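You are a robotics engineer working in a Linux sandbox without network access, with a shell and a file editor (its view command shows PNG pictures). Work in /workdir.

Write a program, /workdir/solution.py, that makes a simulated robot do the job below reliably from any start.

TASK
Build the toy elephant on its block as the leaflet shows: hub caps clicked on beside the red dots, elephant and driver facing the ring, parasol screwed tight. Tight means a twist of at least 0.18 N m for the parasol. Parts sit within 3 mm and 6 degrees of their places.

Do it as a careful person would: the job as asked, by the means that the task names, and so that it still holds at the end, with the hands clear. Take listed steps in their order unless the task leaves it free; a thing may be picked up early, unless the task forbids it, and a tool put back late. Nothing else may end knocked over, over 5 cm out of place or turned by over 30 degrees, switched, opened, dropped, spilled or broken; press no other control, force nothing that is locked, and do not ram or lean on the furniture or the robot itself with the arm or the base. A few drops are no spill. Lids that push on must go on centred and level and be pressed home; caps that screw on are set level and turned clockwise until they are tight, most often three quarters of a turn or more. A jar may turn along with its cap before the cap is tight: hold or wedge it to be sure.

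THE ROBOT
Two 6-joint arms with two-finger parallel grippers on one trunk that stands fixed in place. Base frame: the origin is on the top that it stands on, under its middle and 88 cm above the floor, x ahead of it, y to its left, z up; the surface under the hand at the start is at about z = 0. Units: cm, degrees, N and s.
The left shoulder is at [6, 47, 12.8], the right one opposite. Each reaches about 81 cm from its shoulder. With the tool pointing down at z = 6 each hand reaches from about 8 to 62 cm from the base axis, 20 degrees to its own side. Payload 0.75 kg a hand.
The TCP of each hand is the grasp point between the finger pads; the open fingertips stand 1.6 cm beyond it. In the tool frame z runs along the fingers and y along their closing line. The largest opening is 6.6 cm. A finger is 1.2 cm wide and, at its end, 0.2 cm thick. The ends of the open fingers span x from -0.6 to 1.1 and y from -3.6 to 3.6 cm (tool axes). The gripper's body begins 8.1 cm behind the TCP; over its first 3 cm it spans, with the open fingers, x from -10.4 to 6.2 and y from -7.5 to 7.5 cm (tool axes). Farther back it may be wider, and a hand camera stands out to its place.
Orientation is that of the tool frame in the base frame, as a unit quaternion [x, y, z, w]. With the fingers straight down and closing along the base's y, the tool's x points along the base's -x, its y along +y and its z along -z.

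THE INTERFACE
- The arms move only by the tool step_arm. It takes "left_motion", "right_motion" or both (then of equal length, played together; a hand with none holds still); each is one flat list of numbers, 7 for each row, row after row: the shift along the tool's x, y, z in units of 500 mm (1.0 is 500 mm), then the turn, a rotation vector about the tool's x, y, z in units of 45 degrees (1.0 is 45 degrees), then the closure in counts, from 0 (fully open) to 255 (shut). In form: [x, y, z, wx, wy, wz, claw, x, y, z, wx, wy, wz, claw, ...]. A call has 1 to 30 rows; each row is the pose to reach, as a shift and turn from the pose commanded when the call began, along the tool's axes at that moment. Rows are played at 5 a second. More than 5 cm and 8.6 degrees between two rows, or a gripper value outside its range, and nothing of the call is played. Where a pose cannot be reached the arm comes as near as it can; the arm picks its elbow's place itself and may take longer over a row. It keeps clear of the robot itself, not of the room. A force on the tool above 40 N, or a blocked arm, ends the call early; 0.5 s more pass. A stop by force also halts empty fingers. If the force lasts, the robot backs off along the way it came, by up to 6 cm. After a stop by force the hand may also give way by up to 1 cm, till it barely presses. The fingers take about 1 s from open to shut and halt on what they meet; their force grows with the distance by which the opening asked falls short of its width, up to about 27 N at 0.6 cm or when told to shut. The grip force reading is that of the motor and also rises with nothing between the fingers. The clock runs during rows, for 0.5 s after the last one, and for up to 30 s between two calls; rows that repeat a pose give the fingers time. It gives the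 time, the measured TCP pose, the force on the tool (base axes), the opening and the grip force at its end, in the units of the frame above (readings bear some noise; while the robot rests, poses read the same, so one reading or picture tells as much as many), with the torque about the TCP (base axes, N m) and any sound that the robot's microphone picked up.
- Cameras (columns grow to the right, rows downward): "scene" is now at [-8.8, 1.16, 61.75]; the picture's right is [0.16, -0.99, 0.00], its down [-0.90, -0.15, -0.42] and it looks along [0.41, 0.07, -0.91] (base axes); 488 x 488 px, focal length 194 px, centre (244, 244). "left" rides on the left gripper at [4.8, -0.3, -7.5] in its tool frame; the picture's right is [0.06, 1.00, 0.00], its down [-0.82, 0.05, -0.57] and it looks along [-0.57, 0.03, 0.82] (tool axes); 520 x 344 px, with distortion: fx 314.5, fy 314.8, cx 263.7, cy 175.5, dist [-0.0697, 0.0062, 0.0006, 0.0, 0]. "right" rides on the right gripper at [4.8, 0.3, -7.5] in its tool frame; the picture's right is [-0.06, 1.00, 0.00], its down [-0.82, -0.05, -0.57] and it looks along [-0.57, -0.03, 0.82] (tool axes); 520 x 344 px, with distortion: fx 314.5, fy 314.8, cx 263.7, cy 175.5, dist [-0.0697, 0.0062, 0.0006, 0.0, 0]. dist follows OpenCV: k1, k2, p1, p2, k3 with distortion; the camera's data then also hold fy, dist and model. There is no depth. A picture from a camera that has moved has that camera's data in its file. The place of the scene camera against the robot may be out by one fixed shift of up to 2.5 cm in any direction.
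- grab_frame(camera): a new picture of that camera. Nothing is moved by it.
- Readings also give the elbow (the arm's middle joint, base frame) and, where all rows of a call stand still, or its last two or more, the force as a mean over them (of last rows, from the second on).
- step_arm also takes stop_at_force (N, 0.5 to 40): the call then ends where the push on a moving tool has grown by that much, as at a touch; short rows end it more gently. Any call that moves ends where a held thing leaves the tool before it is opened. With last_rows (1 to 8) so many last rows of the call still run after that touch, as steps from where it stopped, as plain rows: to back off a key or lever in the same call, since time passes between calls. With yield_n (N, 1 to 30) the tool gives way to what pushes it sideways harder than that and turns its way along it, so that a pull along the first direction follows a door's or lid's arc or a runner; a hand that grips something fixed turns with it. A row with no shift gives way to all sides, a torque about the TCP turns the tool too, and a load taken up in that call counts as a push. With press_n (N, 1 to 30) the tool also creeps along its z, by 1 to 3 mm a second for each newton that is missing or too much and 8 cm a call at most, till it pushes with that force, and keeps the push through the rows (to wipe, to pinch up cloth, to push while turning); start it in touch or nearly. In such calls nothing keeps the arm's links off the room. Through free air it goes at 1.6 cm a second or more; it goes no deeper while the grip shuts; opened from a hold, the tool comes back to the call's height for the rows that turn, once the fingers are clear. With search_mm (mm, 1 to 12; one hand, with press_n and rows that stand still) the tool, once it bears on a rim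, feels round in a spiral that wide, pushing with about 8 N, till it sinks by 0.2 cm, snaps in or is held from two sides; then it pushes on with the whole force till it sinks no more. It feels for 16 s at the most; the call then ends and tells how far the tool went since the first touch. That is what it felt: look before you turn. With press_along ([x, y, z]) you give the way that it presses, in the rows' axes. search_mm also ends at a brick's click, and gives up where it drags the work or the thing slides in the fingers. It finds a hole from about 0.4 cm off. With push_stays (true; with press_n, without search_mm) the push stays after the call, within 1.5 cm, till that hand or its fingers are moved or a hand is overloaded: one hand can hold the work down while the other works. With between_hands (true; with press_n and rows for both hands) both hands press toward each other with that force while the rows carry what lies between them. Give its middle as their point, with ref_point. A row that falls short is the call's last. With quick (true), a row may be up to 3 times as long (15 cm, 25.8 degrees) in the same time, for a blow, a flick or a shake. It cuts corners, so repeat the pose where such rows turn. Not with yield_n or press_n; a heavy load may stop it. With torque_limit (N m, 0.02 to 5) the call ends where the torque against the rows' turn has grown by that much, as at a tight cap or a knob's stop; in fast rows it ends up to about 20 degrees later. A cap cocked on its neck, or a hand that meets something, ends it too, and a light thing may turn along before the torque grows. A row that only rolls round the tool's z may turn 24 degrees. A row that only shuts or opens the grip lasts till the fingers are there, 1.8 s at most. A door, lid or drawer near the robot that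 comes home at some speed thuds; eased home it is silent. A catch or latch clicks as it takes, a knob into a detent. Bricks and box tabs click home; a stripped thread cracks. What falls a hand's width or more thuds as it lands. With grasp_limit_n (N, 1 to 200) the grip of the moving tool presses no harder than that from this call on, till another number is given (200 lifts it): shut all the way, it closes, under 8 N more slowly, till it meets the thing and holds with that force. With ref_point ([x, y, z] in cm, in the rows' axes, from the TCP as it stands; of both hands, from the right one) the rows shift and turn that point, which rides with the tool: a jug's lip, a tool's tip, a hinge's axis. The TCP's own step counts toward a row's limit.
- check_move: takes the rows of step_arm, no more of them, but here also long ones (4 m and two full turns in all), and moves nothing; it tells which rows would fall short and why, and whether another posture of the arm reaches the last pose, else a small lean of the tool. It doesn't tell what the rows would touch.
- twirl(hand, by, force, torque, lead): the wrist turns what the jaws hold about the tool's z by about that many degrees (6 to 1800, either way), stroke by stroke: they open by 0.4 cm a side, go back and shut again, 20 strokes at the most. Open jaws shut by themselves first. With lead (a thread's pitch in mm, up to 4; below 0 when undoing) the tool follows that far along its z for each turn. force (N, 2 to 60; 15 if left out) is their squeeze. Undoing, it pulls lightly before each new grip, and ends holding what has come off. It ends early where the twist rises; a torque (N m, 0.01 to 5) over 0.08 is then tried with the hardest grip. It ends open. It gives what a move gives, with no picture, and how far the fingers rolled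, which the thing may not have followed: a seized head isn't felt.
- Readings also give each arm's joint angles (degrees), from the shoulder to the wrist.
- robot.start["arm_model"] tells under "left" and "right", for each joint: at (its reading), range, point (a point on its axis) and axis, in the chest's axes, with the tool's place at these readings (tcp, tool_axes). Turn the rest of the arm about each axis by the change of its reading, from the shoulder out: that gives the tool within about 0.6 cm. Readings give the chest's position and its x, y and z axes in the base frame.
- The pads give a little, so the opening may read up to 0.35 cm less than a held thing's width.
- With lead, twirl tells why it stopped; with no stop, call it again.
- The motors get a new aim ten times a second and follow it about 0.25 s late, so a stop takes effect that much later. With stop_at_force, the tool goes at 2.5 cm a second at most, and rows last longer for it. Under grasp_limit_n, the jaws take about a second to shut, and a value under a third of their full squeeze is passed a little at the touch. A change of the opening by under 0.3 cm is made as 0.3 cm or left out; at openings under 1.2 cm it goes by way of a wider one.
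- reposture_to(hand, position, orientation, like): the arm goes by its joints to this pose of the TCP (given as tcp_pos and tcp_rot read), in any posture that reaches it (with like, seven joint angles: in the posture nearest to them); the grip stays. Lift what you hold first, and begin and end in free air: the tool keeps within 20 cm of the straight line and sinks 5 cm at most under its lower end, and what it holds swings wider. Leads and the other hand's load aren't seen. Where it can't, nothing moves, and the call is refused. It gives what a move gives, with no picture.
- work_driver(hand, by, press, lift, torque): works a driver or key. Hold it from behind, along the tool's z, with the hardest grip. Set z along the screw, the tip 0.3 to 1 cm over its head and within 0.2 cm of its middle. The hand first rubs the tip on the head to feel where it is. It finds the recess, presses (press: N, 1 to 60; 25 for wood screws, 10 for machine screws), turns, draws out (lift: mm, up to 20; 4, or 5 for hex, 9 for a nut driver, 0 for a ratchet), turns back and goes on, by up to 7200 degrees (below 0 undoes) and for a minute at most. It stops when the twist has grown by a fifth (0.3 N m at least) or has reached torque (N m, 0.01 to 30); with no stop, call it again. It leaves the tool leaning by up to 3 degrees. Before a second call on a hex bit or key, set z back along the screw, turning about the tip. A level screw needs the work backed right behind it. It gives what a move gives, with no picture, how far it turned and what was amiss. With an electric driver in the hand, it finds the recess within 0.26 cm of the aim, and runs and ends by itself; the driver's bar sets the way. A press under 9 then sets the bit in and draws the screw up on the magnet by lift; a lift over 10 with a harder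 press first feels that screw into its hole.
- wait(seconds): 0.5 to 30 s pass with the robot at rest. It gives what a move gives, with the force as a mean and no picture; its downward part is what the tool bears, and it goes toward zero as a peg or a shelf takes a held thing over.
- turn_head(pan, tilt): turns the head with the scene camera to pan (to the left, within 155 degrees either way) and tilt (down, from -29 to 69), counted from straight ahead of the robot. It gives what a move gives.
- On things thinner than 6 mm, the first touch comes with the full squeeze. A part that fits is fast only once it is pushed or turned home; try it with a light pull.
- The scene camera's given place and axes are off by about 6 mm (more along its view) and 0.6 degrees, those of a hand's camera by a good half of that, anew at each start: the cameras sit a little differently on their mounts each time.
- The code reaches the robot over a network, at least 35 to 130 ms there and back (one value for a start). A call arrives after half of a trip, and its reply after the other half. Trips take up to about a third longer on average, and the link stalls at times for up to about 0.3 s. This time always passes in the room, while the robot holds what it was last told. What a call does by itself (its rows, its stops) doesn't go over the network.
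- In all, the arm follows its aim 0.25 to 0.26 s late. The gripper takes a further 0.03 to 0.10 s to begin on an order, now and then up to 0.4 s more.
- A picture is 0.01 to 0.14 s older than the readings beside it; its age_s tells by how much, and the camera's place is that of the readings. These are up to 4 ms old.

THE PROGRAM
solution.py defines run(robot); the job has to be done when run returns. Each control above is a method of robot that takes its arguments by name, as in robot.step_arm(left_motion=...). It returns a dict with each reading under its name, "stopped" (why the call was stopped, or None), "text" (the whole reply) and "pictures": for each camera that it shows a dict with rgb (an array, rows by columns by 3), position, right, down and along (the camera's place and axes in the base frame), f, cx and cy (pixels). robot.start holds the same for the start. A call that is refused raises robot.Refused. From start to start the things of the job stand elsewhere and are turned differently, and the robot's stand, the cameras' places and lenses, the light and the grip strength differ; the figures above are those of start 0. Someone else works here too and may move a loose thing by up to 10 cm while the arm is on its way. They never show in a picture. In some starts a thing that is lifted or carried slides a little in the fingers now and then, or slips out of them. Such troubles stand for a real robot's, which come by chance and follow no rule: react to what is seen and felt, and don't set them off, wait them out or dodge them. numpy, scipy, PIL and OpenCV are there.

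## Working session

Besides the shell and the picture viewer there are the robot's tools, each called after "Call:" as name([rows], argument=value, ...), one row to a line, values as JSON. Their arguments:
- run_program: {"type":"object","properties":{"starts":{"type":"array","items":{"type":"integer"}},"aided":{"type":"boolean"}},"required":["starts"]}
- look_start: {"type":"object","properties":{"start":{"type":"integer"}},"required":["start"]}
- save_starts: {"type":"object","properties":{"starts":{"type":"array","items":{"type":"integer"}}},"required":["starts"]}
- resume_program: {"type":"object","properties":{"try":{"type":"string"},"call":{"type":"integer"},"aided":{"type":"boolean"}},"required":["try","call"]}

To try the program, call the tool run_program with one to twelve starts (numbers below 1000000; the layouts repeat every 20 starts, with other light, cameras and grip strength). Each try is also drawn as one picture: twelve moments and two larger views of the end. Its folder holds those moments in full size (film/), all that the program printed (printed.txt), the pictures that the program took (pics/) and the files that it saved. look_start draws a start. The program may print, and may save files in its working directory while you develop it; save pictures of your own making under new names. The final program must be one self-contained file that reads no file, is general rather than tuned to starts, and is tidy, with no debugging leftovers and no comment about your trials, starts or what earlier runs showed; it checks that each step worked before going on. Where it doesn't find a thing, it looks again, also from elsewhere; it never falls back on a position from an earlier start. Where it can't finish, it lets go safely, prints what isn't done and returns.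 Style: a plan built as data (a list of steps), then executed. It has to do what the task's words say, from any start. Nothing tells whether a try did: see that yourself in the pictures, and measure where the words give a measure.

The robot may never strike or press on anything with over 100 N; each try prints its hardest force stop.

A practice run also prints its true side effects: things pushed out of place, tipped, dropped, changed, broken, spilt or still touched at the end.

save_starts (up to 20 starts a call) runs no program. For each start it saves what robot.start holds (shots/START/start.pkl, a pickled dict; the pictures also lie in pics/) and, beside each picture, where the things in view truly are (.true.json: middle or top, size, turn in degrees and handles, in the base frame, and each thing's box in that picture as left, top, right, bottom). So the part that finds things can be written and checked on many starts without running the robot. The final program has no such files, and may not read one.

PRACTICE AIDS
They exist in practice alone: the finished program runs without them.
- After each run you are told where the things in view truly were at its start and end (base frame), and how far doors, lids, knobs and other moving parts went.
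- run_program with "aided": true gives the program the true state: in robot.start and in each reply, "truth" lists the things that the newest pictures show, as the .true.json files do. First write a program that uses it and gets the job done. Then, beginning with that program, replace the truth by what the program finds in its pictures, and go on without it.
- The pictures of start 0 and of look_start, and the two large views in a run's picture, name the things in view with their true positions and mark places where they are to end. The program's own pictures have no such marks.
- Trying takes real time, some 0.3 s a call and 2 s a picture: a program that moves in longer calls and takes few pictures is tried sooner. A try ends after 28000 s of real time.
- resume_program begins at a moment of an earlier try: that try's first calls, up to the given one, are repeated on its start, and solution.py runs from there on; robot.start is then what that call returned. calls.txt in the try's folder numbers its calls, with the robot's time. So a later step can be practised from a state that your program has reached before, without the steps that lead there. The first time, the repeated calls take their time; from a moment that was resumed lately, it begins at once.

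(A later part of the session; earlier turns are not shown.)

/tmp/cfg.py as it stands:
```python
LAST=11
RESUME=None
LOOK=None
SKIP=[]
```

```bash
cd /workdir; cat src/d_* src/e_* src/f_*
```

```text
# ---------------------------------------------------------------- pictures

# Warmth, greenness and brightness against the table's: the mean, then the spread.
TINTS = {BRASS: ((0.62, 0.10, 0.45), (0.14, 0.04, 0.55)), WOOD: ((0.79, 0.08, 0.25), (0.09, 0.03, 0.5)),
         RED: ((1.2, -0.4, -0.1), (0.3, 0.14, 0.45)), GREEN: ((0.0, 0.45, -0.2), (0.22, 0.15, 0.45)),
         WHITE: ((0.35, 0.02, 0.8), (0.08, 0.03, 0.35)), BLACK: ((0.29, 0.01, -0.8), (0.08, 0.03, 0.3)),
         TABLE: ((0.02, 0.0, -0.05), (0.09, 0.03, 0.35))}
PASSES_FOR = {BRASS: {WOOD: 0.8, WHITE: 0.5}, WOOD: {BRASS: 0.7}, WHITE: {BRASS: 0.2}}


class Picture:
    """One camera picture with its lens and the camera's pose as the robot reads it."""

    def __init__(self, data):
        self.rgb = np.asarray(data["rgb"])
        self.height, self.width = self.rgb.shape[:2]
        self.focal = np.array([data["f"], data.get("fy", data["f"])])
        self.centre = np.array([data["cx"], data["cy"]])
        self.dist = np.asarray(data.get("dist", np.zeros(5)), float)
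        self.read_pose = frame(data["position"], data["along"], data["right"])
        self.smooth = cv2.GaussianBlur(self.rgb.astype(np.float32), (0, 0), 0.7)
        red, green, blue = cv2.split(cv2.log(self.smooth + 8))
        self.tint = np.stack([red - blue, green - (red + blue) / 2, (red + green + blue) / 3])
        self.table_tint = np.zeros(2)

    def project(self, points):
        """Pixels of points in the camera's frame."""
        xy = points[..., :2] / np.maximum(points[..., 2:], 0.1)
        x, y = xy[..., 0], xy[..., 1]
        r2 = np.minimum(x * x + y * y, 3.0)
        k1, k2, p1, p2, k3 = self.dist
        gain = 1 + r2 * (k1 + r2 * (k2 + r2 * k3))
        bent = np.stack([x * gain + 2 * p1 * x * y + p2 * (r2 + 2 * x * x),
                         y * gain + p1 * (r2 + 2 * y * y) + 2 * p2 * x * y], -1)
        return bent * self.focal + self.centre

    def rays(self, pixels):
        """Directions, in the camera's frame, that these pixels look along."""
        pixels = np.asarray(pixels, float)
        ray = np.concatenate([(pixels - self.centre) / self.focal, np.ones(pixels.shape[:-1] + (1,))], -1)
        for _ in range(6):
            ray[..., :2] += (pixels - self.project(ray)) / self.focal
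        return ray

    def inside(self, pixels, border=3):
        return ((pixels > border) & (pixels < np.array([self.width, self.height]) - 1 - border)).all(-1)

    def measure_table(self):
        """The hue of the table, which is the bluest large area before the robot."""
        pixels = np.mgrid[0:self.width:4, 0:self.height:4].reshape(2, -1).T
        ground = on_level(self.read_pose, self.rays(pixels), 0)
        pixels = pixels[(abs(ground[:, :2] - (30, 0)) < (25, 58)).all(1)]
        hues = self.tint[:2, pixels[:, 1], pixels[:, 0]].T
        return np.median(hues[hues[:, 0] < np.percentile(hues[:, 0], 15) + 0.12], axis=0)

    def table_area(self, camera):
        """The pixels whose rays end on the table."""
        pixels = np.mgrid[0:self.height, 0:self.width][::-1].transpose(1, 2, 0)[::4, ::4]
        area = (abs(on_level(camera, self.rays(pixels), 0)[..., :2] - (25, 0)) < (34, 66)).all(-1)
        if camera[2, 3] > 55:
            blue = cv2.erode(np.uint8(area & (self.likeness[TABLE, ::4, ::4] > 0.6)), np.ones((3, 3), np.uint8))
            _, labels, stats, _ = cv2.connectedComponentsWithStats(blue)
            large = blue * (stats[labels, cv2.CC_STAT_AREA] > 0.2 * stats[1:, cv2.CC_STAT_AREA].max())
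            area = cv2.dilate(cv2.fillConvexPoly(large, cv2.convexHull(cv2.findNonZero(large)), 1), None)
        return cv2.resize(np.uint8(area), (self.width, self.height), interpolation=cv2.INTER_NEAREST) > 0

    @cached_property
    def likeness(self):
        """For each colour, how much each pixel looks like it, from 0 to 1."""
        tint = self.tint - np.float32([*self.table_tint, 0])[:, None, None]
        table = (abs(tint[0]) < 0.1) & (abs(tint[1]) < 0.05)
        tint[2] -= np.median(tint[2][table] if table.sum() > 2000 else tint[2])
        odds = np.zeros((8, self.height, self.width), np.float32)
        for colour, (mean, spread) in TINTS.items():
            off = 1 + sum(((tint[k] - mean[k]) / spread[k]) ** 2 for k in range(3)) / 6
            odds[colour] = 1 / (off * off) ** 2
        odds /= odds.sum(0)
        likeness = odds.copy()
        for colour, others in PASSES_FOR.items():
            likeness[colour] += sum(odds[other] * share for other, share in others.items())
        return likeness


def on_level(camera, rays, height):
    """Where a camera's rays meet a level plane."""
    ways = rays @ camera[:3, :3].T
    return camera[:3, 3] + ways * (height - camera[2, 3]) / np.minimum(ways[..., 2:], -1e-3)


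def sample(image, pixels):
    pixels = np.asarray(pixels, np.float32)
    return cv2.remap(image, pixels[..., 0], pixels[..., 1], cv2.INTER_LINEAR, borderMode=cv2.BORDER_REPLICATE)


def covered(points, bodies, slack=0.06):
    """Which points (camera frame) lie behind a face of these (shape, pose) pairs."""
    hidden = np.zeros(len(points), bool)
    flat = points[:, :2] / points[:, 2:]
    for shape, pose in bodies:
        middle = apply(pose, shape.middle)
        beside = norm(np.cross(points, middle), axis=1) / norm(points, axis=1)
        near = np.flatnonzero((beside < shape.radius) & (points[:, 2] > middle[2] - shape.radius) & ~hidden)
        if not len(near):
            continue
        corners = apply(pose, shape.vertices)[shape.faces[shape.facing(inv(pose)[:3, 3])]]
        corners = corners[corners[..., 2].min(1) > 0.3]
        seen = corners[..., :2] / corners[..., 2:]
        low, high = seen.min(1), seen.max(1)
        u, v = flat[near, :1], flat[near, 1:]
        i, j = np.nonzero((u >= low[:, 0]) & (u <= high[:, 0]) & (v >= low[:, 1]) & (v <= high[:, 1]))
        i = near[i]
        arms = seen[j] - flat[i, None]
        after, last = np.roll(arms, -1, 1), np.roll(arms, -2, 1)
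        share = after[..., 0] * last[..., 1] - after[..., 1] * last[..., 0]
        share /= share.sum(1, keepdims=True) - 1e-18
        depth = 1 / np.maximum((share / corners[j, :, 2]).sum(1), 1e-9)
        hidden[i[(share > -1e-6).all(1) & (depth < points[i, 2] - slack)]] = True
    return hidden


def shadow(picture, bodies, margin, behind=np.inf):
    """The pixels that these (shape, pose) pairs take up, nearer than some distance."""
    mask = np.zeros((picture.height, picture.width), np.uint8)
    for shape, pose in bodies:
        points = apply(pose, shape.vertices)
        if norm(apply(pose, shape.middle)) < behind:
            faces = shape.faces[shape.facing(inv(pose)[:3, 3]) & (points[shape.faces, 2].min(1) > 0.3)]
            for corners in np.round(np.clip(picture.project(points), -3000, 3000)).astype(np.int32)[faces]:
                cv2.fillConvexPoly(mask, corners, 1)
    return cv2.dilate(mask, np.ones((2 * margin + 1,) * 2, np.uint8)) > 0


class Matcher:
    """Slides a shape's coloured silhouette over a picture, in cells of a few pixels."""

    BORDER = 110

    def __init__(self, picture, shape, distance, taken):
        self.picture, self.shape = picture, shape
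        self.cell = max(1, round(shape.radius / distance * picture.focal[0] / 24))
        self.colours = [c for c in np.unique(shape.face_colour) if c != HOLE]
        likeness = picture.likeness
        maps = [likeness[c] - likeness[TABLE] * 0.7 - 0.3 * (1 - likeness[BLACK]) * (1 - likeness[c])
                for c in self.colours] + [-likeness[self.colours].max(0)]
        scale = 1 / self.cell
        self.maps = [np.pad(cv2.resize(m * ~taken, None, fx=scale, fy=scale, interpolation=cv2.INTER_AREA), self.BORDER)
                     for m in maps]

    def slide(self, pose, reach):
        """The best match within so many pixels of a pose: its score, its score for each cell, and its pose."""
        points, colours = (part[:7000] for part in self.shape.skin)
        points = apply(pose, points)
        cells = np.round((self.picture.project(points) + 0.5) / self.cell - 0.5).astype(int)
        steps = min(int(reach / self.cell) + 1, 40)
        low, high = cells.min(0) - 3, cells.max(0) + 4
        (x0, y0), (x1, y1) = low + self.BORDER - steps, high + self.BORDER + steps
        if points[:, 2].min() < 1 or min(x0, y0) < 0 or y1 > self.maps[0].shape[0] or x1 > self.maps[0].shape[1]:
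            return -np.inf, -np.inf, pose
        far_first = np.argsort(-points[:, 2])
        labels = np.full((high - low)[::-1], TABLE)
        labels[tuple((cells - low)[far_first].T[::-1])] = colours[far_first]
        body = np.uint8(labels != TABLE)
        around = cv2.dilate(body, np.ones((5, 5), np.uint8)) - cv2.morphologyEx(body, cv2.MORPH_CLOSE, np.ones((2, 2)))
        stamps = [labels == c for c in self.colours] + [around * (labels == TABLE)]
        scores = sum(cv2.matchTemplate(m[y0:y1, x0:x1], np.float32(stamp), cv2.TM_CCORR)
                     for m, stamp in zip(self.maps, stamps))
        _, score, _, best = cv2.minMaxLoc(scores)
        middle = (low + high) / 2 * self.cell
        before, after = self.picture.rays([middle, middle + (np.array(best) - steps) * self.cell])
        return score, score / body.sum(), turn_onto(before, after) @ pose

    def slide_level(self, camera, pose, reach):
        """The best match for a pose in the base frame that keeps its height: its score in cm2, and its pose."""
        score, _, slid = self.slide(inv(camera) @ pose, reach)
        middle, seen = apply(pose, self.shape.middle), apply(slid, self.shape.middle)
        return score * (self.cell * seen[2] / self.picture.focal[0]) ** 2, \
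            shift(on_level(camera, seen, middle[2]) - middle) @ pose


Edges = namedtuple("Edges", "ends along points ways weights colours outline")


def edge_pixels(picture, edges, pose):
    """Where the edge points lie in the picture, and the edges' outward normals there."""
    pixels = picture.project(apply(pose, edges.points))
    way = picture.project(apply(pose, edges.points + edges.ways * 1e-3)) - pixels
    return pixels, np.c_[-way[:, 1], way[:, 0]] / np.maximum(norm(way, axis=1, keepdims=True), 1e-12)


def visible_edges(picture, shape, pose, others, spacing=3.0):
    """Points along the outline and the creases of a shape that the picture should show."""
    front = shape.facing(inv(pose)[:3, 3])[shape.edge_faces]
    outline = front[:, 0] != front[:, 1]
    chosen = np.flatnonzero((outline | (shape.sharp & front.all(1))) & (shape.edge_weight > 0))
    ends = np.where(front[chosen, :1], shape.edges[chosen], shape.edges[chosen, ::-1])
    corners = apply(pose, shape.vertices)
    lengths = norm(picture.project(corners[ends[:, 1]]) - picture.project(corners[ends[:, 0]]), axis=1)
    run = np.r_[0, np.cumsum(np.minimum(lengths, 600) * (corners[ends, 2].min(1) > 0.5))]
    marks = np.arange(spacing / 2, run[-1], max(spacing, run[-1] / 1500))
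    k = np.searchsorted(run, marks) - 1
    along = ((marks - run[k]) / (run[k + 1] - run[k]))[:, None]
    ends, chosen = ends[k], chosen[k]
    start, end = shape.vertices[ends.T]
    edges = Edges(ends, along, start + (end - start) * along, end - start,
                  shape.edge_weight[chosen] * np.where(outline[chosen], 1.0, 0.5),
                  shape.face_colour[shape.edge_faces[chosen, 0]], outline[chosen])
    pixels, normals = edge_pixels(picture, edges, pose)
    points = apply(pose, edges.points)
    outward = np.c_[normals * points[:, 2:] / picture.focal, np.zeros(len(points))]
    keep = picture.inside(pixels)
    keep[keep] = ~covered((points + outward * 0.3 * edges.outline[:, None])[keep], [(shape, pose), *others])
    beside = np.vstack([(points + outward * step)[keep] for step in (-2.5, 2.5)])
    keep[keep] = ~covered(beside, others, slack=0.5).reshape(2, -1).any(0)
    return Edges(*(field[keep] for field in edges))


def find_edges(picture, edges, pixels, normals, reach):
    """The picture's edges across each point: their offsets, how well they suit, and which side is brighter."""
    steps = np.arange(-reach - 2.5, reach + 2.6, 0.5)
    line = pixels[:, None] + normals[:, None] * steps[:, None]
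    aside = (normals[:, ::-1] * (1, -1))[:, None]
    colours = sum(sample(picture.smooth, line + aside * k) for k in (-1, 0, 1)) / 3
    own = np.zeros(line.shape[:2])
    for colour in np.unique(edges.colours):
        own[edges.colours == colour] = sample(picture.likeness[colour], line[edges.colours == colour])
    slope = colours[:, 4:-2] - colours[:, 2:-4]
    power = norm(slope, axis=2)
    before, middle, after = power[:, :-2], power[:, 1:-1], power[:, 2:]
    brighter = np.clip(slope[:, 1:-1].sum(2) / np.maximum(middle * 1.73, 1e-3), -1, 1)
    inner, outer = own[:, :-8], own[:, 8:]
    suits = np.where(edges.outline[:, None], (0.1 + 0.9 * inner) * (1 - 0.7 * outer), 0.1 + 0.5 * np.minimum(inner, outer))
    suits = np.where(edges.colours[:, None] == HOLE, np.clip(brighter, 0.03, 0.8), suits)
    strength = suits * middle ** 2 / (middle ** 2 + 10.0 ** 2) * (middle > before) * (middle >= after)
    best = np.argsort(-strength, axis=1)[:, :3 + reach // 4]
    before, middle, after, strength, brighter = (np.take_along_axis(v, best, 1)
                                                 for v in (before, middle, after, strength, brighter))
    offsets = steps[best + 4] + 0.25 * (after - before) / np.maximum(2 * middle - before - after, 1e-3) * (strength > 0)
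    return offsets, strength, brighter


# ---------------------------------------------------------------- what is known, and how well


def spread_of(shifts, turns, axes=np.eye(3)):
    """The covariance of a pose, from standard deviations along and about three axes."""
    return block_diag(*(axes @ np.diag(np.broadcast_to(v, 3) ** 2.0) @ axes.T for v in (shifts, turns)))


def spread_about(point, spread):
    """The covariance of a pose that strays so much about one of its points."""
    lever = adjoint(shift(point))
    return lever @ spread @ lever.T


class Node:
    """A pose in its parent's frame, or in the base frame."""

    def __init__(self, local=np.eye(4), parent=None):
        self.local, self.parent, self.slot = local, parent, None

    @property
    def pose(self):
        return self.local if self.parent is None else self.parent.pose @ self.local

    def effect(self):
        return np.eye(6)

    def correct(self, change):
        self.local = self.local @ nudge(change)


class Linkage(Node):
    """An arm whose joints truly stand at fixed offsets from their readings."""

    def __init__(self, side):
        super().__init__()
        self.side, self.joints, self.offsets = side, np.zeros(6), np.zeros(6)

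    def effect(self):
        return jacobian(self.side, self.joints + self.offsets)

    def correct(self, change):
        self.offsets = self.offsets + change
        self.local = tool_pose(self.side, self.joints + self.offsets)


class Belief:
    """A Kalman filter over a tree of poses: the arms, the cameras and the things."""
< truncated lines 289-378 >
...ape, distance, shadow(picture, others, 0, distance - shape.radius))
        slid = matcher.slide(pose, 3.5 * stray)[2]
        moved = np.diff(picture.project(np.array([apply(p, shape.middle) for p in (pose, slid)])), axis=0)[0]
        gain = spread @ sway.T @ inv(sway @ spread @ sway.T + np.eye(2) * (1 + matcher.cell) ** 2)
        change, left = gain @ moved, spread - gain @ sway @ spread
    firmness = block_diag(inv(spread), 1 / 0.3 ** 2)
    random = np.random.default_rng(0)
    for _ in range(6):
        here = pose @ nudge(change)
        edges = visible_edges(picture, shape, here, others)
        if len(edges.points) < 12:
            return Fit(change, spread, 0.0, 0.0, len(edges.points))
        pixels, normals = edge_pixels(picture, edges, here)
        slopes = np.einsum("na,nak->nk", normals, pixel_slopes(picture, edges.points, here))
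        stray = np.sqrt(np.percentile(((slopes @ left) * slopes).sum(1), 80))
        offsets, strength, brighter = find_edges(picture, edges, pixels, normals, int(np.clip(2.8 * stray + 2, 3, 16)))
        offsets = offsets + (slopes @ change)[:, None]
        width = max(0.7, 0.45 * stray)
        starts = change + random.multivariate_normal(np.zeros(6), left, 400 if stray > 1 else 1, method="eigh")
        starts[0] = change
        few = slice(None, None, len(pixels) // 200 + 1)
        misses = offsets[few] - (starts @ slopes[few].T)[..., None]
        scores = np.log(0.15 + (strength[few] * np.exp(-0.5 * (misses / width) ** 2)).sum(2)) @ edges.weights[few]
        tries = [climb(np.r_[start, 0], firmness, slopes, edges.weights, offsets, strength, brighter, width)
                 for start in starts[np.argsort(-scores)[:5]]]
        _, state, information, support = max(tries, key=lambda result: result[0])
        moved, change = np.percentile(abs(slopes @ (state[:6] - change)), 90), state[:6]
        after = inv(information)[:6, :6]
        if stray < 1.2 and moved < 0.7:
            break
        left = left * min(0.25, (max(moved, 0.5) / stray / 2) ** 2) + after
    return Fit(change, after, support / edges.weights.sum(), support, len(edges.points))


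def climb(state, firmness, slopes, weights, offsets, strength, brighter, width):
    """Moves a pose onto the nearest suitable edges; its seventh number is how far bright areas bleed out."""
    for width in np.geomspace(width, 0.7, 7):
        misses = offsets + brighter * state[6] - (slopes @ state[:6])[:, None]
        shares = strength * np.exp(-0.5 * (misses / width) ** 2)
        total = shares.sum(1) + 1e-12
        trust = weights * total / (total + 0.1)
        rows = np.c_[slopes, -(shares * brighter).sum(1) / total]
        pull = rows.T * trust / (3 * width ** 2)
        information = firmness + pull @ rows
        state = state + np.linalg.solve(information, pull @ ((shares * misses).sum(1) / total) - firmness @ state)
    score = weights @ np.log(1 + total / 0.1) / 3 - state @ firmness @ state / 2
    return score, state, information, trust.sum()


# ---------------------------------------------------------------- the things on the table

# spins: how many turns about z look alike (0 for a round thing); ups: the ways up that it can rest.
Kind = namedtuple("Kind", "solids spins ups")
KINDS = {
    "leaflet": Kind(leaflet_solids, 1, [Z]),
    "block": Kind(stand_solids, 1, [Z]),
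    "cart": Kind(cart_solids, 1, [Z]),
    "rest": Kind(rest_solids, 1, [Z]),
    "rack": Kind(rack_solids, 1, [Z]),
    "holder": Kind(holder_solids, 4, [Z]),
    "elephant": Kind(elephant_solids, 1, [Z, (0.1, 1, 0), (0.1, -1, 0)]),
    "saddle": Kind(saddle_solids, 2, [Z, -Z, X, Y]),
    "parasol": Kind(parasol_solids, 0, [X, (0.64, 0, -0.77), (0.94, 0, 0.35)]),
    "seat": Kind(seat_solids, 0, [Z, -Z, (1, 0, 0.17)]),
    "driver": Kind(driver_solids, 1, [Z, -X, (-0.5, 0.87, 0), (-0.5, -0.87, 0), (0.97, 0, 0.25)]),
    "axle": Kind(axle_solids, 0, [(0.97, 0, -0.25), Z]),
    "wheel": Kind(wheel_solids, 0, [Z, X]),
    "cap": Kind(cap_solids, 0, [X, Z]),
}

# Where the fixtures hold the parts: the fixture, the part's pose in it, and its play in cm and degrees.
ENDS = {"front": -1, "rear": 1}
STEADY = ("leaflet", "block", "cart")
NESTS = {"cart": ("block", np.eye(4), (0.1, 0.08, 0.02), (0.1, 0.1, 0.8)),
         "parasol": ("holder", shift(0, 0, 0.62), (0.08, 0.08, 0.04), (2, 2, 0))}
for end, sign in ENDS.items():
    NESTS[f"{end} axle"] = ("rest", shift(-4.0, 3.4 * sign, 3.0) @ ry(90), (0.04, 0.06, 0.25), (0.8, 0.8, 0))
    NESTS[f"{end} wheel"] = ("rack", shift(3.0, 3.4 * sign, 3.0) @ ry(90), (0.06, 0.1, 0.12), (2, 2.5, 0))
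    NESTS[f"{end} cap"] = ("rack", shift(-2.42, 3.4 * sign, 3.0) @ ry(-90), (0.05, 0.06, 0.15), (2, 1, 0))


class Thing(Node):
    def __init__(self, name):
        super().__init__()
        self.name, self.kind = name, KINDS[name.split()[-1]]
        self.shape = shape_of(self.kind.solids)
        self.found, self.new, self.confirmed, self.fit = False, True, False, None
        self.slid, self.last_seen = np.zeros(3), None

    @property
    def middle(self):
        return apply(self.pose, self.shape.middle)

    def resting(self, up):
        """Its pose on the table with this way up, and with its middle over the origin."""
        pose = turn_onto(up, Z) if angle_between(up, Z) < 179 else rx(180)
        return shift(*-apply(pose, self.shape.middle)[:2], -apply(pose, self.shape.vertices)[:, 2].min()) @ pose

    def on_table(self, pose, aside, yaw):
        """The covariance of this pose on the table, when it may have slid and turned so much."""
        upright = self.kind.ups[0] is Z and pose[2, 2] > 0.99
        height, tilt = (0.02, 0.15) if upright else (0.1, 4)
        return spread_about(self.shape.middle, spread_of((aside, aside, height), (tilt, tilt, yaw), pose[:3, :3].T))


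class Camera(Node):
    """A camera on its mount, which sits a little off the place that the robot reports."""

    def __init__(self, name, mount, parent=None):
        super().__init__(mount, parent)
        self.name, self.mount, self.table_tint = name, mount, None


class Scene(Belief):
    """The things, the hands and the cameras, as the pictures have shown them."""

    def __init__(self):
        super().__init__()
        self.hands, self.sounds = {}, ""
        names = ["leaflet", "block", "rest", "rack", "elephant", "saddle", "holder", "parasol", "seat", "driver"]
        names += [name for name in NESTS if name not in names]
        self.things = {name: self.add(Thing(name)) for name in names}

    def __getitem__(self, name):
        return self.things[name]

    def family(self, thing):
        """A thing and all that rides on it."""
        riders = [other for other in self.things.values() if other.parent is thing and other.found]
        return [thing] + [member for rider in riders for member in self.family(rider)]

    def forget(self, thing):
        """Takes a thing, and all that it holds, as no longer found."""
        for member in self.family(thing):
            member.found = member.confirmed = False

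    def obstacles(self, but=()):
        """The robot's mast and the things that are found, as (shape, pose)."""
        things = [thing for thing in self.things.values() if thing.found and thing not in but]
        return [(shape_of(mast_solids), np.eye(4)), *((thing.shape, thing.pose) for thing in things)]

    def bodies(self, camera, but=(), everything=False):
        """All that may hide something from a camera, as (shape, pose in the camera's frame)."""
        bodies = self.obstacles(but)
        for hand in self.hands.values():
            bodies.append((hand.fingers, hand.tool.pose))
            if hand.camera is not camera:
                bodies.append((shape_of(hand_solids), hand.tool.pose))
        view = inv(camera.pose)
        return [(shape, view @ pose) for shape, pose in bodies
                if everything or apply(view @ pose, shape.middle)[2] > -shape.radius]

    def fit(self, camera, picture, node, shape, others, slack):
        """Fits a node's shape to a picture; gives the fit and a function that takes it in."""
        pose, slopes, spread = self.relative(camera, node)
        spread = spread + viewing_error(shape, pose) + slack
        fit = align(picture, shape, pose, spread, others)

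        def accept():
            self.loosen(node, slack)
            self.learn(slopes, spread, fit.change, fit.spread)
        return fit, accept

    def measure(self, camera, picture, thing, slack=None):
        """Whether a picture shows the thing where it should be; None if too little of it could show."""
        others = self.bodies(camera, [thing])
        fit, accept = self.fit(camera, picture, thing, thing.shape, others, 0)
        for scale in (0.2, 1):
            if slack is not None and fit.share < SURE_SHARE + 0.15 * (scale < 1):
                loose, accept_loose = self.fit(camera, picture, thing, thing.shape, others, scale * slack)
                if loose.share > fit.share + 0.07:
                    fit, accept = loose, accept_loose
        thing.fit = fit
        if fit.points < 25:
            return None
        if fit.share > LEAST_SHARE:
            accept()
        return bool(fit.share > LEAST_SHARE)

    def find_turn(self, camera, picture, thing):
        """Tries a thing at all turns about its axis and takes the best; tells by how much that turned it."""
        pose, others = inv(camera.pose) @ thing.pose, self.bodies(camera, [thing])
        spread = spread_of((0.15, 0.15, 0.06), (0.5, 0.5, 5))
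        fits = {angle: align(picture, thing.shape, pose @ rz(angle), spread, others) for angle in range(-180, 180, 12)}
        angle = max(fits, key=lambda angle: fits[angle].share)
        self.reset(thing, thing.parent, thing.local @ rz(angle + fits[angle].change[5]), 2 * spread)
        self.measure(camera, picture, thing)
        return angle

    def in_view(self, camera, picture, farthest):
        """The things near enough to be measured in a picture, the largest first."""
        sizes = {}
        for thing in self.things.values():
            middle = apply(inv(camera.pose), thing.middle)
            size = thing.shape.radius / norm(middle) * picture.focal[0]
            if thing.found and 2 < middle[2] < farthest and picture.inside(picture.project(middle), -size / 3):
                sizes[thing] = size
        return sorted(sizes, key=sizes.get, reverse=True)

    def match(self, camera, picture, thing, riders, near):
        """The best match for a thing that holds these riders, in all of a picture that nothing else explains."""
        shape = Shape(*thing.shape.solids,
                      *(placed(local, solid) for rider, local in riders for solid in rider.shape.solids))
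        others = self.bodies(camera, [thing, *(rider for rider, _ in riders)])
        taken = shadow(picture, others, 1) | ~picture.table_area(camera.pose)
        view, matches, trials = inv(camera.pose), [], []
        rests = [rz(yaw) @ thing.resting(up) for up in thing.kind.ups
                 for spins in [thing.kind.spins if abs(up[2]) == 1 else 1]
                 for yaw in (np.arange(0, 360 / spins, 15) if spins else [0])]
        for place, distance in seeds(picture, camera.pose, shape, taken, near):
            matcher = Matcher(picture, shape, distance, taken)
            reach = 0.7 * shape.radius / distance * picture.focal[0] + 2
            matches += [matcher.slide_level(camera.pose, shift(*place[:2], 0) @ rest, reach) for rest in rests]
        for score, pose in sorted(matches, key=lambda match: -match[0]):
            if len(trials) < 6 and score > 0 and all(apart(pose, trial.pose) for trial in trials):
                spread = thing.on_table(pose, 0.006 * norm(pose[:3, 3] - camera.pose[:3, 3]), 6)
                fit = align(picture, shape, view @ pose, spread + 9 * viewing_error(shape, view @ pose), others)
                tiny = shape.radius / norm(pose[:3, 3] - camera.pose[:3, 3]) * picture.focal[0] < 9
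                usual = 1.0 if angle_between(pose[2, :3], thing.kind.ups[0]) < 5 or not thing.new else 0.7
                trials.append(Match(score * usual * (0.25 if tiny else fit.share ** 2), pose, fit, riders, tiny))
        return max(trials, key=lambda trial: trial.score, default=None)

    def search(self, camera, picture, thing, near=None):
        """Looks for a thing anywhere on the table, or near some place."""
        nested = [(self[name], nest[1]) for name, nest in NESTS.items()
                  if nest[0] == thing.name and (self[name].new or self[name].parent is thing)]
        choices = [nested] + [[]] * (thing.name == "holder" and bool(nested))
        matches = [self.match(camera, picture, thing, choice, near) for choice in choices]
        best = max(filter(None, matches), key=lambda match: match.score, default=None)
        if best is None or (best.fit.share < LEAST_SHARE and not best.tiny):
            return False
        self.reset(thing, None, best.pose, thing.on_table(best.pose, 10, 30))
        pose, slopes, before = self.relative(camera, thing)
        gain = before @ inv(before + best.fit.spread + viewing_error(thing.shape, pose))
        self.learn(slopes, before + 1e-8 * np.eye(6), gain @ best.fit.change, before - gain @ before)
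        thing.found, thing.new, thing.fit = True, False, best.fit
        for rider, _ in nested:
            rider.found, rider.new, rider.parent = False, True, None
        for rider, local in best.riders:
            self.reset(rider, thing, local, spread_of(*NESTS[rider.name][2:]))
            rider.found, rider.new, rider.confirmed = True, False, True
        return True


Match = namedtuple("Match", "score pose fit riders tiny")
SURE_SHARE, LEAST_SHARE, HEAD_SHARE = 0.5, 0.38, 0.3


def apart(pose, other):
    step = twist_of(inv(pose) @ other)
    return norm(step[:3]) > 1.5 or norm(step[3:]) > 25


def seeds(picture, camera, shape, taken, near):
    """Places on the table where a picture has unexplained patches of a shape's colours, with their distances."""
    shares = np.bincount(shape.skin[1], minlength=8) / len(shape.skin[1])
    colours = [colour for colour in range(HOLE) if shares[colour] > 0.1]
    evidence = picture.likeness[colours].max(0) * ~taken
    height = shape.middle[2] - shape.vertices[:, 2].min()
    size = shape.radius / camera[2, 3] * picture.focal[0] * 0.8
    evidence = cv2.GaussianBlur(evidence, (0, 0), max(size / 2.5, 1)) - cv2.GaussianBlur(evidence, (0, 0), size)
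    found, best = [], evidence.max()
    for _ in range(30):
        _, peak, _, pixel = cv2.minMaxLoc(evidence)
        if peak < max(0.04, 0.25 * best) or len(found) == 10:
            break
        cv2.circle(evidence, pixel, int(size) + 2, 0, -1)
        place = on_level(camera, picture.rays(pixel), min(height, 4))
        if near is None or norm(place[:2] - near[0][:2]) < near[1]:
            found.append((place, norm(place - camera[:3, 3])))
    return found
```

```bash
cd /workdir; cat dev/dry.py dev/dryall.sh dev/mk.py dev/ov.sh dev/lg.sh dev/x_job.py dev/hooks.py
```

```text
"""dry.py layouts: the whole plan with a perfect robot and perfect knowledge; reports costs, relays and the least clearance"""
exec(open('/workdir/dev/truescene.py').read())
class Refused(Exception): pass
OUT=[]
def fake_play(self,aims,**o):
    self.aim=np.array(aims[-1]); STAT['rows']+=len(aims); STAT['calls']+=1
    return True
def fake_follow(self,path,pace=1.0,free=True,**o):
    p=spaced(self.side,np.vstack([self.joints,path]),pace); STAT['rows']+=len(p)+3; STAT['calls']+=1+len(p)//27
    fine=spaced(self.side,np.vstack([self.joints,path]),0.15,False)
    but=self.scene.family(self.held) if self.held else []
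    r=self.clearance(fine,but=but,alone=True).min(); r2=self.clearance(fine,but=list(self.scene.things.values())).min()
    if min(r,r2)<0.1 and not (sys._getframe(2).f_code.co_name in ('push','back','let_go','unbrace') and r2>0.1): OUT.append(f'<{self.side[0]} tight {r:.2f} {r2:.2f} {sys._getframe(1).f_code.co_name}/{sys._getframe(2).f_code.co_name}>')
    self.linkage.joints=np.array(path[-1]); self.linkage.correct(0); self.aim=self.joints
    return True
def fake_grip(self,opening,limit=200):
    self.opening=round(opening,2) if opening>0 else STAT['width']; STAT['calls']+=1; STAT['rows']+=6
Hand.play,Hand.follow,Hand.grip=fake_play,fake_follow,fake_grip
Hand.take_aim=lambda s:None
def fake_look(self,hand,slacks=None,**k):
    STAT['looks']+=1; self.scene.sounds='snap'
    return {t:True for t in self.scene.things.values()}
Eyes.look=fake_look
_g=Handler.grasp
def grasp(self,thing,hold):
    STAT['width']=hold.grip.width; g=hold.grip.pose
    OUT.append(f"{thing.name.replace('front ','f').replace('rear ','r')[:5]}:{hold.hand.side[0]}{hold.cost:.0f}/{np.degrees(np.arctan2(-g[0,2],-g[2,2])):.0f}")
    return _g(self,thing,hold)
Handler.grasp=grasp
def fake_screw(self,step):
    part=self.scene[step.part]; hold,arc=self.plan_strokes(part); OUT.append(f'screw {hold.hand.side[0]}{hold.cost:.0f}/{arc}'); self.approach(part,hold)
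Fitter.screw=fake_screw
def dry(s,plan=PLAN):
    global STAT
    STAT=dict(rows=0,calls=0,looks=0); OUT.clear(); w=layout(s)
    if not w: return
    b=Builder.__new__(Builder); b.scene,b.hands,b.eyes=w[0],list(w[1:3]),w[3]; b.steps={st.part:st for st in PLAN}; b.done=set(); t0=time.time()
    try:
        for st in plan:
            for h in b.hands: h.park()
            b.carry_out(st)
    except Trouble as e: OUT.append(f'FAIL {st.part}: {e}')
    print(s,'%.0fs'%(time.time()-t0),' '.join(OUT),STAT['calls'],STAT['looks'],flush=True)
    return b
if __name__=='__main__':
    for s in map(int,sys.argv[1].split(',')): dry(s)
cd /workdir; (python3 dev/dry.py 0,1,2,3,4,5,6,7,8,9 > /tmp/o1 2>&1 &  python3 dev/dry.py 10,11,12,13,14,15,16,17,18,19 > /tmp/o2 2>&1; wait); cat /tmp/o1 /tmp/o2 | cut -c1-420
"""mk.py last [resume=run_dir:k | resume=run_dir:k:lookcall] [skip=..] [extra files]"""
import sys,subprocess,pickle
last=int(sys.argv[1]); res=None; skip=[]; extra=[]; look=None
for a in sys.argv[2:]:
    if a.startswith('resume='):
        d,k,*l=a[7:].split(':'); res=f'/workdir/runs/{d}/states/{k}.pkl'
        if l: look=(f'/workdir/runs/{d}/looks/{l[0]}.pkl',int(l[0]))
        print('resume',d,'call',look[1] if l else pickle.load(open(res,'rb'))['calls'])
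    elif a.startswith('skip='): skip=list(map(int,a[5:].split(',')))
    else: extra.append(a)
open('/tmp/cfg.py','w').write(f'LAST={last}\nRESUME={res!r}\nLOOK={look!r}\nSKIP={skip}\n')
subprocess.run(['python3','dev/build.py','dev/hooks.py','/tmp/cfg.py','dev/x_job.py',*extra])
#!/bin/bash
# ov.sh run [from to]: an outline of a run
/workdir/dev/lg.sh $1 ${2:-0} ${3:-99999} | awk '/STEP|DONE|PICK|PUT|SLIDE|TROUBLE|RECOVER|HUNT|INSPECT|END|REPLY|CONFIRM.*False/' | sed 's/ z \[.*//; s/^\[\([0-9]*\) [0-9]*\]/\1/; s/ cost / c/; s/ lean / l/; s/REPLY step_arm//' | cut -c1-90 | awk '/STEP/{printf "\n"} {printf "%s; ", $0} END{print ""}'
#!/bin/bash
# lg.sh run from to : the log, with the look lines cut to the parts that matter
awk -v a=${2:-0} -v b=${3:-99999} '{n=substr($1,2)+0; if (substr($1,1,1)=="[" && n>=a && n<=b) print}' /workdir/runs/$1/log.txt | python3 -c "
import sys,re
keep=sys.argv[1].split(',') if len(sys.argv)>1 and sys.argv[1] else None
for l in sys.stdin:
    l=re.sub(r' +',' ',l.rstrip()).replace('[ ','[').replace('rows/pace ','').replace('right','R').replace('left','L').replace('front_','f').replace('rear_','r')
    if ' look ' in l:
        w=l.split(); l=' '.join(w[:4]+[x for x in w[4:-2] if not x.endswith('?') and (x.endswith('!') or keep is None or any(k in x for k in keep))])
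    print(l[:210])
" "$4"
def _mis(b, step):
    p, base = b.scene[step.part], b.scene[step.base]
    pose = inv(base.pose) @ p.pose
    alike = min(look_alikes(p), key=lambda t: norm(twist_of(inv(step.seat @ t) @ pose)[3:]))
    off = apply(pose @ inv(alike), step.tip) - apply(step.seat, step.tip)
    _, _, cov = b.scene.relative(base, p)
    _, aside, _ = b.misfit(step, step.tip); return 'tip left %.2f' % b.misfit(step).left, 'aside', aside, 'rot', b.seat_pose(step)[:3,:3] @ twist_of(inv(step.seat) @ pose @ inv(alike))[3:]
    J = pose[:3, :3] @ adjoint(shift(-apply(inv(alike), step.tip)))[:3]
    return 'tip', off, 'sd', np.sqrt(np.diag(J @ cov @ J.T)), 'rot', step.seat[:3,:3] @ twist_of(inv(step.seat) @ pose @ inv(alike))[3:]
def _after_look(self, seen, b, hand, slacks=None, **k):
    st = DEV.step
    if st and DEV.job.scene[st.part].found and norm(DEV.job.scene[st.part].pose[:3,3] - (DEV.job.scene[st.base].pose @ st.seat)[:3,3]) < st.travel + 4:
        log('   ', *_mis(DEV.job, st))
wrap_method(Eyes, 'look', _after_look)
def _after_follow(self, r, b, path, pace=1.0, free=True, **k):
    log('move', self.side, 'rows/pace', pace, 'err', (tool_pose(self.side, self.joints) - tool_pose(self.side, path[-1]))[:3, 3], 'at', self.tool.pose[:3, 3], 'F', self.force, 'op %.2f' % self.opening, *(['TWIST %.2f' % (self.torque @ self.tool.pose[:3, 2] / self.tool.pose[2, 2]), 'Mz', self.torque[2]] if pace == 0.6 else []), *(['local', twist_of(self.held.local)] if self.held and 0 else []))
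wrap_method(Hand, 'follow', _after_follow)
wrap_method(Hand, 'grip', lambda self, r, b, opening, *a, **k: log('grip', self.side, '%.2f ->' % opening, self.opening, self.reply[self.side + '_grip_force']))
wrap_method(Handler, 'approach', None, lambda self, part, hold: log('PICK', part.name, hold.hand.side, 'cost %.1f' % hold.cost, 'lean', round(np.degrees(np.arctan2(-hold.grip.pose[0,2], -hold.grip.pose[2,2]))), 'z', (part.pose @ hold.turned @ hold.grip.pose)[:3, 2]))
def save_state(b, k):
    os.makedirs('states', exist_ok=True)
    pickle.dump(dict(scene=freeze(b.scene), start=DEV.start, k=k, calls=DEV.calls, eyes=b.eyes.finger_looks, done=set(b.done), reply={h.side: {a: v for a, v in h.reply.items() if a != 'pictures'} for h in b.hands}), open(f'states/{k}.pkl', 'wb'))
    log('STATE', k)
def begin(robot):
    robot = Spy(robot); DEV.step = None
    if RESUME:
        st = pickle.load(open(RESUME, 'rb')); robot.start = st['start']; DEV.calls = st['calls']
        if LOOK: st['scene'] = pickle.load(open(LOOK[0], 'rb'))['after']; DEV.calls = LOOK[1]
    DEV.start = robot.start
    b = DEV.job = Builder(robot, [s for k, s in enumerate(PLAN) if k not in SKIP and k < LAST])
    if RESUME:
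        thaw(b.scene, st['scene']); b.eyes.finger_looks = st['eyes']; b.done = {n for n in st.get('done', {s.part for s in PLAN[:st['k']]}) if n in b.steps}
        for h in b.hands: h.reply = st['reply'][h.side]
    return b, 0
DEV.saved = 0
def _before_advance(self):
    save_state(self, DEV.saved); DEV.saved += 1
wrap_method(Builder, 'free_hands', None, _before_advance)
def _m(self, step): m = self.misfit(step); return np.array([m.left, norm(m.aside), m.turned])
def _before_step(self, step): DEV.step = step; log('STEP', step.part)
wrap_method(Builder, 'carry_out', lambda self, r, b, step: log('DONE', step.part, _m(self, step)), _before_step)
wrap_method(Builder, 'inspect', lambda self, r, b, step: log('INSPECT', step.part, self.scene[step.part].confirmed, _m(self, step)))
wrap_method(Eyes, 'confirm', lambda self, r, b, thing: log('CONFIRM', thing.name, r))
wrap_method(Eyes, 'hunt', None, lambda self, thing: log('HUNT', thing.name))
wrap_method(Handler, 'put_down', None, lambda self, hand, pose: log('PUT', hand.held.name, pose[:3, 3], pose[2, :3]))
wrap_method(Handler, 'slide_aside', None, lambda self, f, *a: log('SLIDE', f.name))
_fit = Scene.fit
def _fit_logged(self, camera, picture, node, *a):
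    r = _fit(self, camera, picture, node, *a)
    if camera.name == 'scene': log('headfit', node.name, '%.2f/%d' % (r[0].share, r[0].points))
    return r
Scene.fit = _fit_logged
def run(robot):
    try:
        b, first = begin(robot)
        undone = b.build(); log('END', undone, 'cpu %.0f' % time.process_time())
        print('undone', undone, 'calls', DEV.calls)
    except Exception:
        log(traceback.format_exc()); print(traceback.format_exc()[-300:])
DEV.trace = open('trace.pkl', 'wb')
def _after_play(self, r, b, aims, **k):
    pickle.dump(dict(call=DEV.calls, side=self.side, done=r, aim=np.array(self.aim), last=np.array(aims[-1]), first=np.array(aims[0]), n=len(aims), q=self.joints.copy(), F=self.force, M=np.array(self.reply[self.side + '_torque']), held=self.held and self.held.name, lag=self.lag.copy()), DEV.trace); DEV.trace.flush()
wrap_method(Hand, 'play', _after_play)
# ======== development hooks (never part of the final program)
import pickle, time, os, sys, traceback
np.set_printoptions(precision=2, suppress=True, linewidth=200)
LOG = open('log.txt', 'w', buffering=1)
def log(*a): print(f'[{DEV.calls} {DEV.clock:.0f}]', *a, file=LOG)
class DEV:
    calls = 0; clock = 0; looks = 0; job = None; cpu = 0
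class Spy:
    def __init__(s, robot): s.r = robot; s.start = robot.start; s.Refused = robot.Refused
    def __getattr__(s, k):
        def f(**kw):
            r = getattr(s.r, k)(**kw); DEV.calls += 1; DEV.clock = r.get('clock', DEV.clock)
            known = ('stopped','text','clock','pictures','chest position','chest axes','head pan, tilt','truth','taken','stops so far')
            odd = {a: b for a, b in r.items() if a not in known and 'joints allow' not in a and not a.split('_', 1)[-1] in ('tcp_pos','tcp_rot','ft_force','torque','opening','grip_force','joint angles','elbow','mean force','mean torque')}
            if r.get('stopped') or odd: log('REPLY', k, r.get('stopped'), odd)
            if k == 'grab_frame': DEV.frame = r['pictures'][kw['camera']]
            return r
        return f
def freeze(scene):
    idx = {id(n): i for i, n in enumerate(scene.nodes)}
    enc = lambda v: ('@node', idx[id(v)]) if isinstance(v, Node) else v
    skip = ('kind', 'shape', 'fit', 'slot', 'robot', 'scene', 'linkage', 'tool', 'camera', 'reply')
    d = lambda o: {k: enc(v) for k, v in vars(o).items() if k not in skip}
    return dict(cov=scene.cov.copy(), nodes=[d(n) for n in scene.nodes], hands={s: d(h) for s, h in scene.hands.items()})
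def thaw(scene, st):
    dec = lambda v: scene.nodes[v[1]] if isinstance(v, tuple) and len(v) == 2 and isinstance(v[0], str) and v[0] == '@node' else v
    scene.cov = st['cov'].copy()
    for o, d in [*zip(scene.nodes, st['nodes']), *((scene.hands[s], st['hands'][s]) for s in SIDES)]:
        for k, v in d.items(): setattr(o, k, dec(v))
def wrap_method(cls, name, after=None, before=None):
    f = getattr(cls, name)
    def g(self, *a, **k):
        b = before(self, *a, **k) if before else None
        r = f(self, *a, **k)
        if after: after(self, r, b, *a, **k)
        return r
    setattr(cls, name, g)
def _look_before(self, hand, slacks=None, **k):
    return pickle.dumps(freeze(self.scene)), {t.name: v for t, v in (slacks or {}).items()}, time.process_time()
def _look_after(self, seen, b, hand, slacks=None, **k):
    os.makedirs('looks', exist_ok=True)
    pickle.dump(dict(side=hand.side, before=b[0], slacks=b[1], after=freeze(self.scene), frame=DEV.frame), open(f'looks/{DEV.calls}.pkl', 'wb'))
    log('look', hand.side, ' '.join(f"{t.name.replace(' ','_')}:{t.fit.share:.2f}/{t.fit.points}{'' if v else '?' if v is None else '!'}" for t, v in seen.items()), 'cpu %.1f' % (time.process_time() - b[2]))
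wrap_method(Eyes, 'look', _look_after, _look_before)
def _search_after(self, r, b, camera, picture, thing, near=None):
    log('search', camera.name, thing.name, r, *((thing.middle, 'up', thing.pose[2, :3], 'share %.2f' % thing.fit.share) if r else ()))
    os.makedirs('looks', exist_ok=True)
    pickle.dump(dict(side=camera.name, before=b, thing=thing.name, after=freeze(self), frame=DEV.frame), open(f'looks/{DEV.calls}_{thing.name.replace(" ","_")}.pkl', 'wb'))
wrap_method(Scene, 'search', _search_after, lambda self, *a, **k: pickle.dumps(freeze(self)))
_trouble_init = Trouble.__init__
def _ti(self, *a): _trouble_init(self, *a); log('TROUBLE', *a)
Trouble.__init__ = _ti
```

```bash
cd /workdir; sed -i 's/^Eyes.look=fake_look/Eyes.look=fake_look\ndef fake_study(self,thing):\n    OUT.append("study:%s"%bool(self.go_and_see(thing.middle, 14, 60, thing.pose[:3, 0], [thing])))\nEyes.study=fake_study/' dev/dry.py; python3 dev/mk.py 11; time timeout 560 bash dev/dryall.sh
```

```text
2388 lines
0 34s seat:l1/-40 faxle:l7/-100 eleph:l2/50 raxle:l1/-110 fwhee:r6/60 <l tight 0.02 2.98 glide/settle> <l tight -0.01 2.98 glide/brace> drive:r2/10 rwhee:r5/90 fcap:r5/80 <l tight 0.02 3.00 glide/brace> rcap:r5/-0 rcap:r2/60 eleph:r0/-0 FAIL saddle: no hand reaches the saddle or its place 205 112
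1 38s faxle:l3/-100 rest:l0/-0 raxle:l2/-90 fwhee:r5/60 <l tight 0.01 2.97 glide/settle> <l tight -0.00 2.97 glide/brace> rwhee:r5/90 <l tight 0.02 3.00 glide/settle> <l tight -0.04 3.00 glide/brace> fcap:r4/80 <l tight -0.02 2.44 glide/brace> <r tight -0.00 0.02 glide/push> <r tight 0.00 0.02 glide/let_go> rcap:r5/-0 rcap:r2/60 eleph:l0/-0 saddl:l3/-30 seat:l2/30 study:True drive:r2/10 paras:r0/-10 screw l2/100 245 
2 26s faxle:l1/-110 raxle:l1/-130 fwhee:r1/70 rwhee:r1/70 fcap:r2/60 <l tight 0.09 3.00 glide/brace> rcap:r3/60 <l tight 0.09 3.00 glide/brace> eleph:l1/-20 saddl:r2/-30 seat:l2/40 study:True drive:r3/-0 paras:r0/-20 screw r4/100 222 131
3 26s rest:l0/-0 faxle:l3/-100 eleph:l0/10 raxle:l1/-110 fwhee:r1/70 rwhee:r2/70 fcap:r3/70 rcap:r3/80 <l tight 0.03 3.00 glide/brace> eleph:l1/10 saddl:l1/-10 seat:l1/-40 study:True drive:r3/-10 paras:r2/-50 screw l2/100 239 141
4 28s faxle:l2/-100 eleph:l1/-30 raxle:l1/-130 fwhee:r1/70 rwhee:r1/60 fcap:r2/60 <l tight 0.09 3.00 glide/brace> rcap:r3/70 <l tight 0.09 3.00 glide/brace> eleph:r1/-20 saddl:r4/-20 seat:l0/-20 study:True drive:r2/-10 paras:r2/-50 screw r4/100 233 137
5 25s saddl:r2/-10 faxle:l2/-110 raxle:l1/-110 fwhee:r1/70 rwhee:r2/60 fcap:r2/70 <l tight 0.09 3.00 glide/brace> rcap:r3/80 <l tight 0.05 3.00 glide/brace> eleph:l1/-20 saddl:r1/-10 seat:l0/-20 study:True drive:r2/-10 paras:r3/-70 screw r4/100 235 137
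6 35s rest:l0/-0 faxle:l5/-110 raxle:l2/-90 fwhee:r3/80 <l tight 0.04 2.28 glide/brace> rwhee:r4/80 fcap:r4/80 <l tight 0.09 3.00 glide/brace> rcap:r7/70 eleph:l0/-0 saddl:l2/-10 seat:l1/-30 study:True drive:r2/10 paras:r2/-50 screw r2/100 226 135
7 35s faxle:l4/-100 eleph:l0/10 raxle:l1/-110 fwhee:r1/70 rwhee:r4/80 <l tight 0.03 2.28 glide/settle> <l tight 0.02 2.28 glide/brace> fcap:r3/80 <l tight 0.03 3.00 glide/brace> rcap:r4/-0 rcap:r2/60 eleph:l1/10 saddl:l1/-10 seat:l1/-20 study:True drive:r4/-10 paras:r5/-110 screw l2/100 247 143
8 27s faxle:l4/-100 eleph:l1/10 raxle:l2/-100 fwhee:r1/70 rwhee:r1/60 fcap:r2/60 <l tight 0.09 3.00 glide/brace> rcap:r2/60 eleph:l1/10 saddl:l3/-20 seat:l0/-10 study:True drive:r3/-10 paras:r4/-100 screw l2/100 233 137
9 27s faxle:l5/-110 eleph:l0/-0 raxle:l2/-100 fwhee:r2/70 rwhee:r2/90 fcap:r4/80 <l tight 0.02 3.00 glide/brace> rcap:r5/80 <l tight 0.02 3.00 glide/brace> eleph:r2/50 saddl:l0/-10 saddl:r2/-40 seat:l1/-30 study:True drive:r1/-0 paras:r3/-90 screw r2/100 250 143
10 64s faxle:l2/-100 eleph:l1/-10 raxle:l1/-120 fwhee:r1/80 paras:r3/-70 rwhee:r1/60 fcap:r2/70 <l tight 0.09 3.00 glide/brace> rcap:r3/80 <l tight 0.02 3.00 glide/brace> eleph:r1/-20 saddl:l2/-20 seat:l0/-20 study:True drive:r6/0 drive:r2/-10 paras:l2/30 screw r4/100 266 149
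11 27s faxle:l6/-100 eleph:l0/-0 raxle:l2/-90 fwhee:r3/70 rwhee:r3/60 fcap:r3/70 <l tight 0.10 3.00 glide/brace> rcap:r4/80 <l tight 0.02 3.00 glide/brace> eleph:l0/-0 saddl:l6/-20 seat:l0/-10 study:True drive:r2/10 paras:r2/30 screw r2/100 233 137
12 40s rest:l0/-0 faxle:l2/-110 raxle:l3/-100 fwhee:r1/70 drive:r2/-10 rwhee:r1/70 <l tight 0.01 2.98 glide/settle> <l tight -0.01 2.83 glide/brace> <r tight 0.05 -0.49 glide/push> <r tight 0.05 -0.49 glide/let_go> fcap:r3/70 <l tight 0.09 3.00 glide/brace> rcap:r4/80 <l tight 0.07 3.00 glide/brace> eleph:l4/-30 saddl:l5/-30 seat:l1/-30 study:True drive:r5/-9 paras:r0/-10 screw r2/100 246 141
13 52s faxle:l5/-110 eleph:l0/-0 drive:r5/-30 <r tight 0.07 0.07 glide/put_down> <r tight 0.07 0.07 glide/let_go> raxle:l2/-100 fwhee:r3/80 <l tight 0.03 2.25 glide/settle> <l tight 0.01 2.25 glide/brace> rwhee:r4/80 fcap:r4/80 <l tight 0.03 3.00 glide/brace> rcap:r6/-0 rcap:r2/60 eleph:l0/-0 saddl:l1/-10 seat:l1/-20 study:True drive:r1/-0 paras:r3/-80 screw r2/100 259 149
14 28s faxle:l2/-110 eleph:r3/-60 raxle:l1/-130 fwhee:r1/70 rwhee:r1/70 fcap:r3/70 <l tight 0.09 3.00 glide/brace> rcap:r3/80 <l tight 0.02 3.00 glide/brace> eleph:l1/-20 saddl:l2/-30 seat:l0/-20 study:True drive:r2/-10 paras:r3/-70 screw r4/100 233 137
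15 27s rest:l0/-0 faxle:l2/-110 eleph:l1/-20 raxle:l1/-130 fwhee:r1/70 rwhee:r1/70 fcap:r2/70 <l tight 0.09 3.00 glide/brace> rcap:r3/70 <l tight 0.09 3.00 glide/brace> eleph:r1/-20 saddl:l3/30 seat:l0/-20 study:True drive:r2/-10 paras:r2/-50 screw r4/100 243 141
16 33s faxle:l2/-100 eleph:l1/-20 raxle:l1/-120 fwhee:r1/70 rwhee:r3/80 <l tight 0.05 2.28 glide/settle> <l tight 0.02 2.28 glide/brace> fcap:r3/80 <l tight 0.06 3.00 glide/brace> rcap:r4/90 rcap:r2/60 eleph:l1/-20 saddl:l2/-20 seat:l0/-20 study:True drive:r2/-10 paras:r3/-70 screw r4/100 244 143
17 37s faxle:l5/-110 raxle:l2/-100 rack:r2/-0 fwhee:r4/80 <l tight 0.04 2.28 glide/brace> rwhee:r3/90 fcap:r5/80 <l tight 0.10 2.30 glide/brace> rcap:r5/90 rcap:r2/60 <l tight 0.10 3.00 glide/brace> eleph:l0/-10 eleph:r0/-0 rest:l0/-0 saddl:l2/-50 saddl:r2/-30 seat:l0/-20 study:True drive:r1/-0 paras:r3/-80 screw r2/100 282 157
18 24s faxle:l5/-100 eleph:l1/20 raxle:l1/-120 fwhee:r2/70 rwhee:r1/60 fcap:r2/60 rcap:r3/70 <l tight 0.09 3.00 glide/brace> eleph:l1/20 saddl:l3/20 seat:l0/-10 study:True drive:r2/-0 paras:r2/-50 screw l2/100 227 137
19 24s faxle:l6/-100 <l tight 0.09 1.32 glide/settle> eleph:l0/-0 raxle:l3/-100 fwhee:r2/70 rwhee:r4/60 fcap:r3/80 <l tight 0.06 3.00 glide/brace> rcap:r6/60 eleph:l0/-0 saddl:l1/-10 seat:l1/-30 study:True drive:r3/-0 paras:r4/-70 screw r2/100 236 137
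real	5m57.423s
user	10m50.839s
sys	0m6.186s
```

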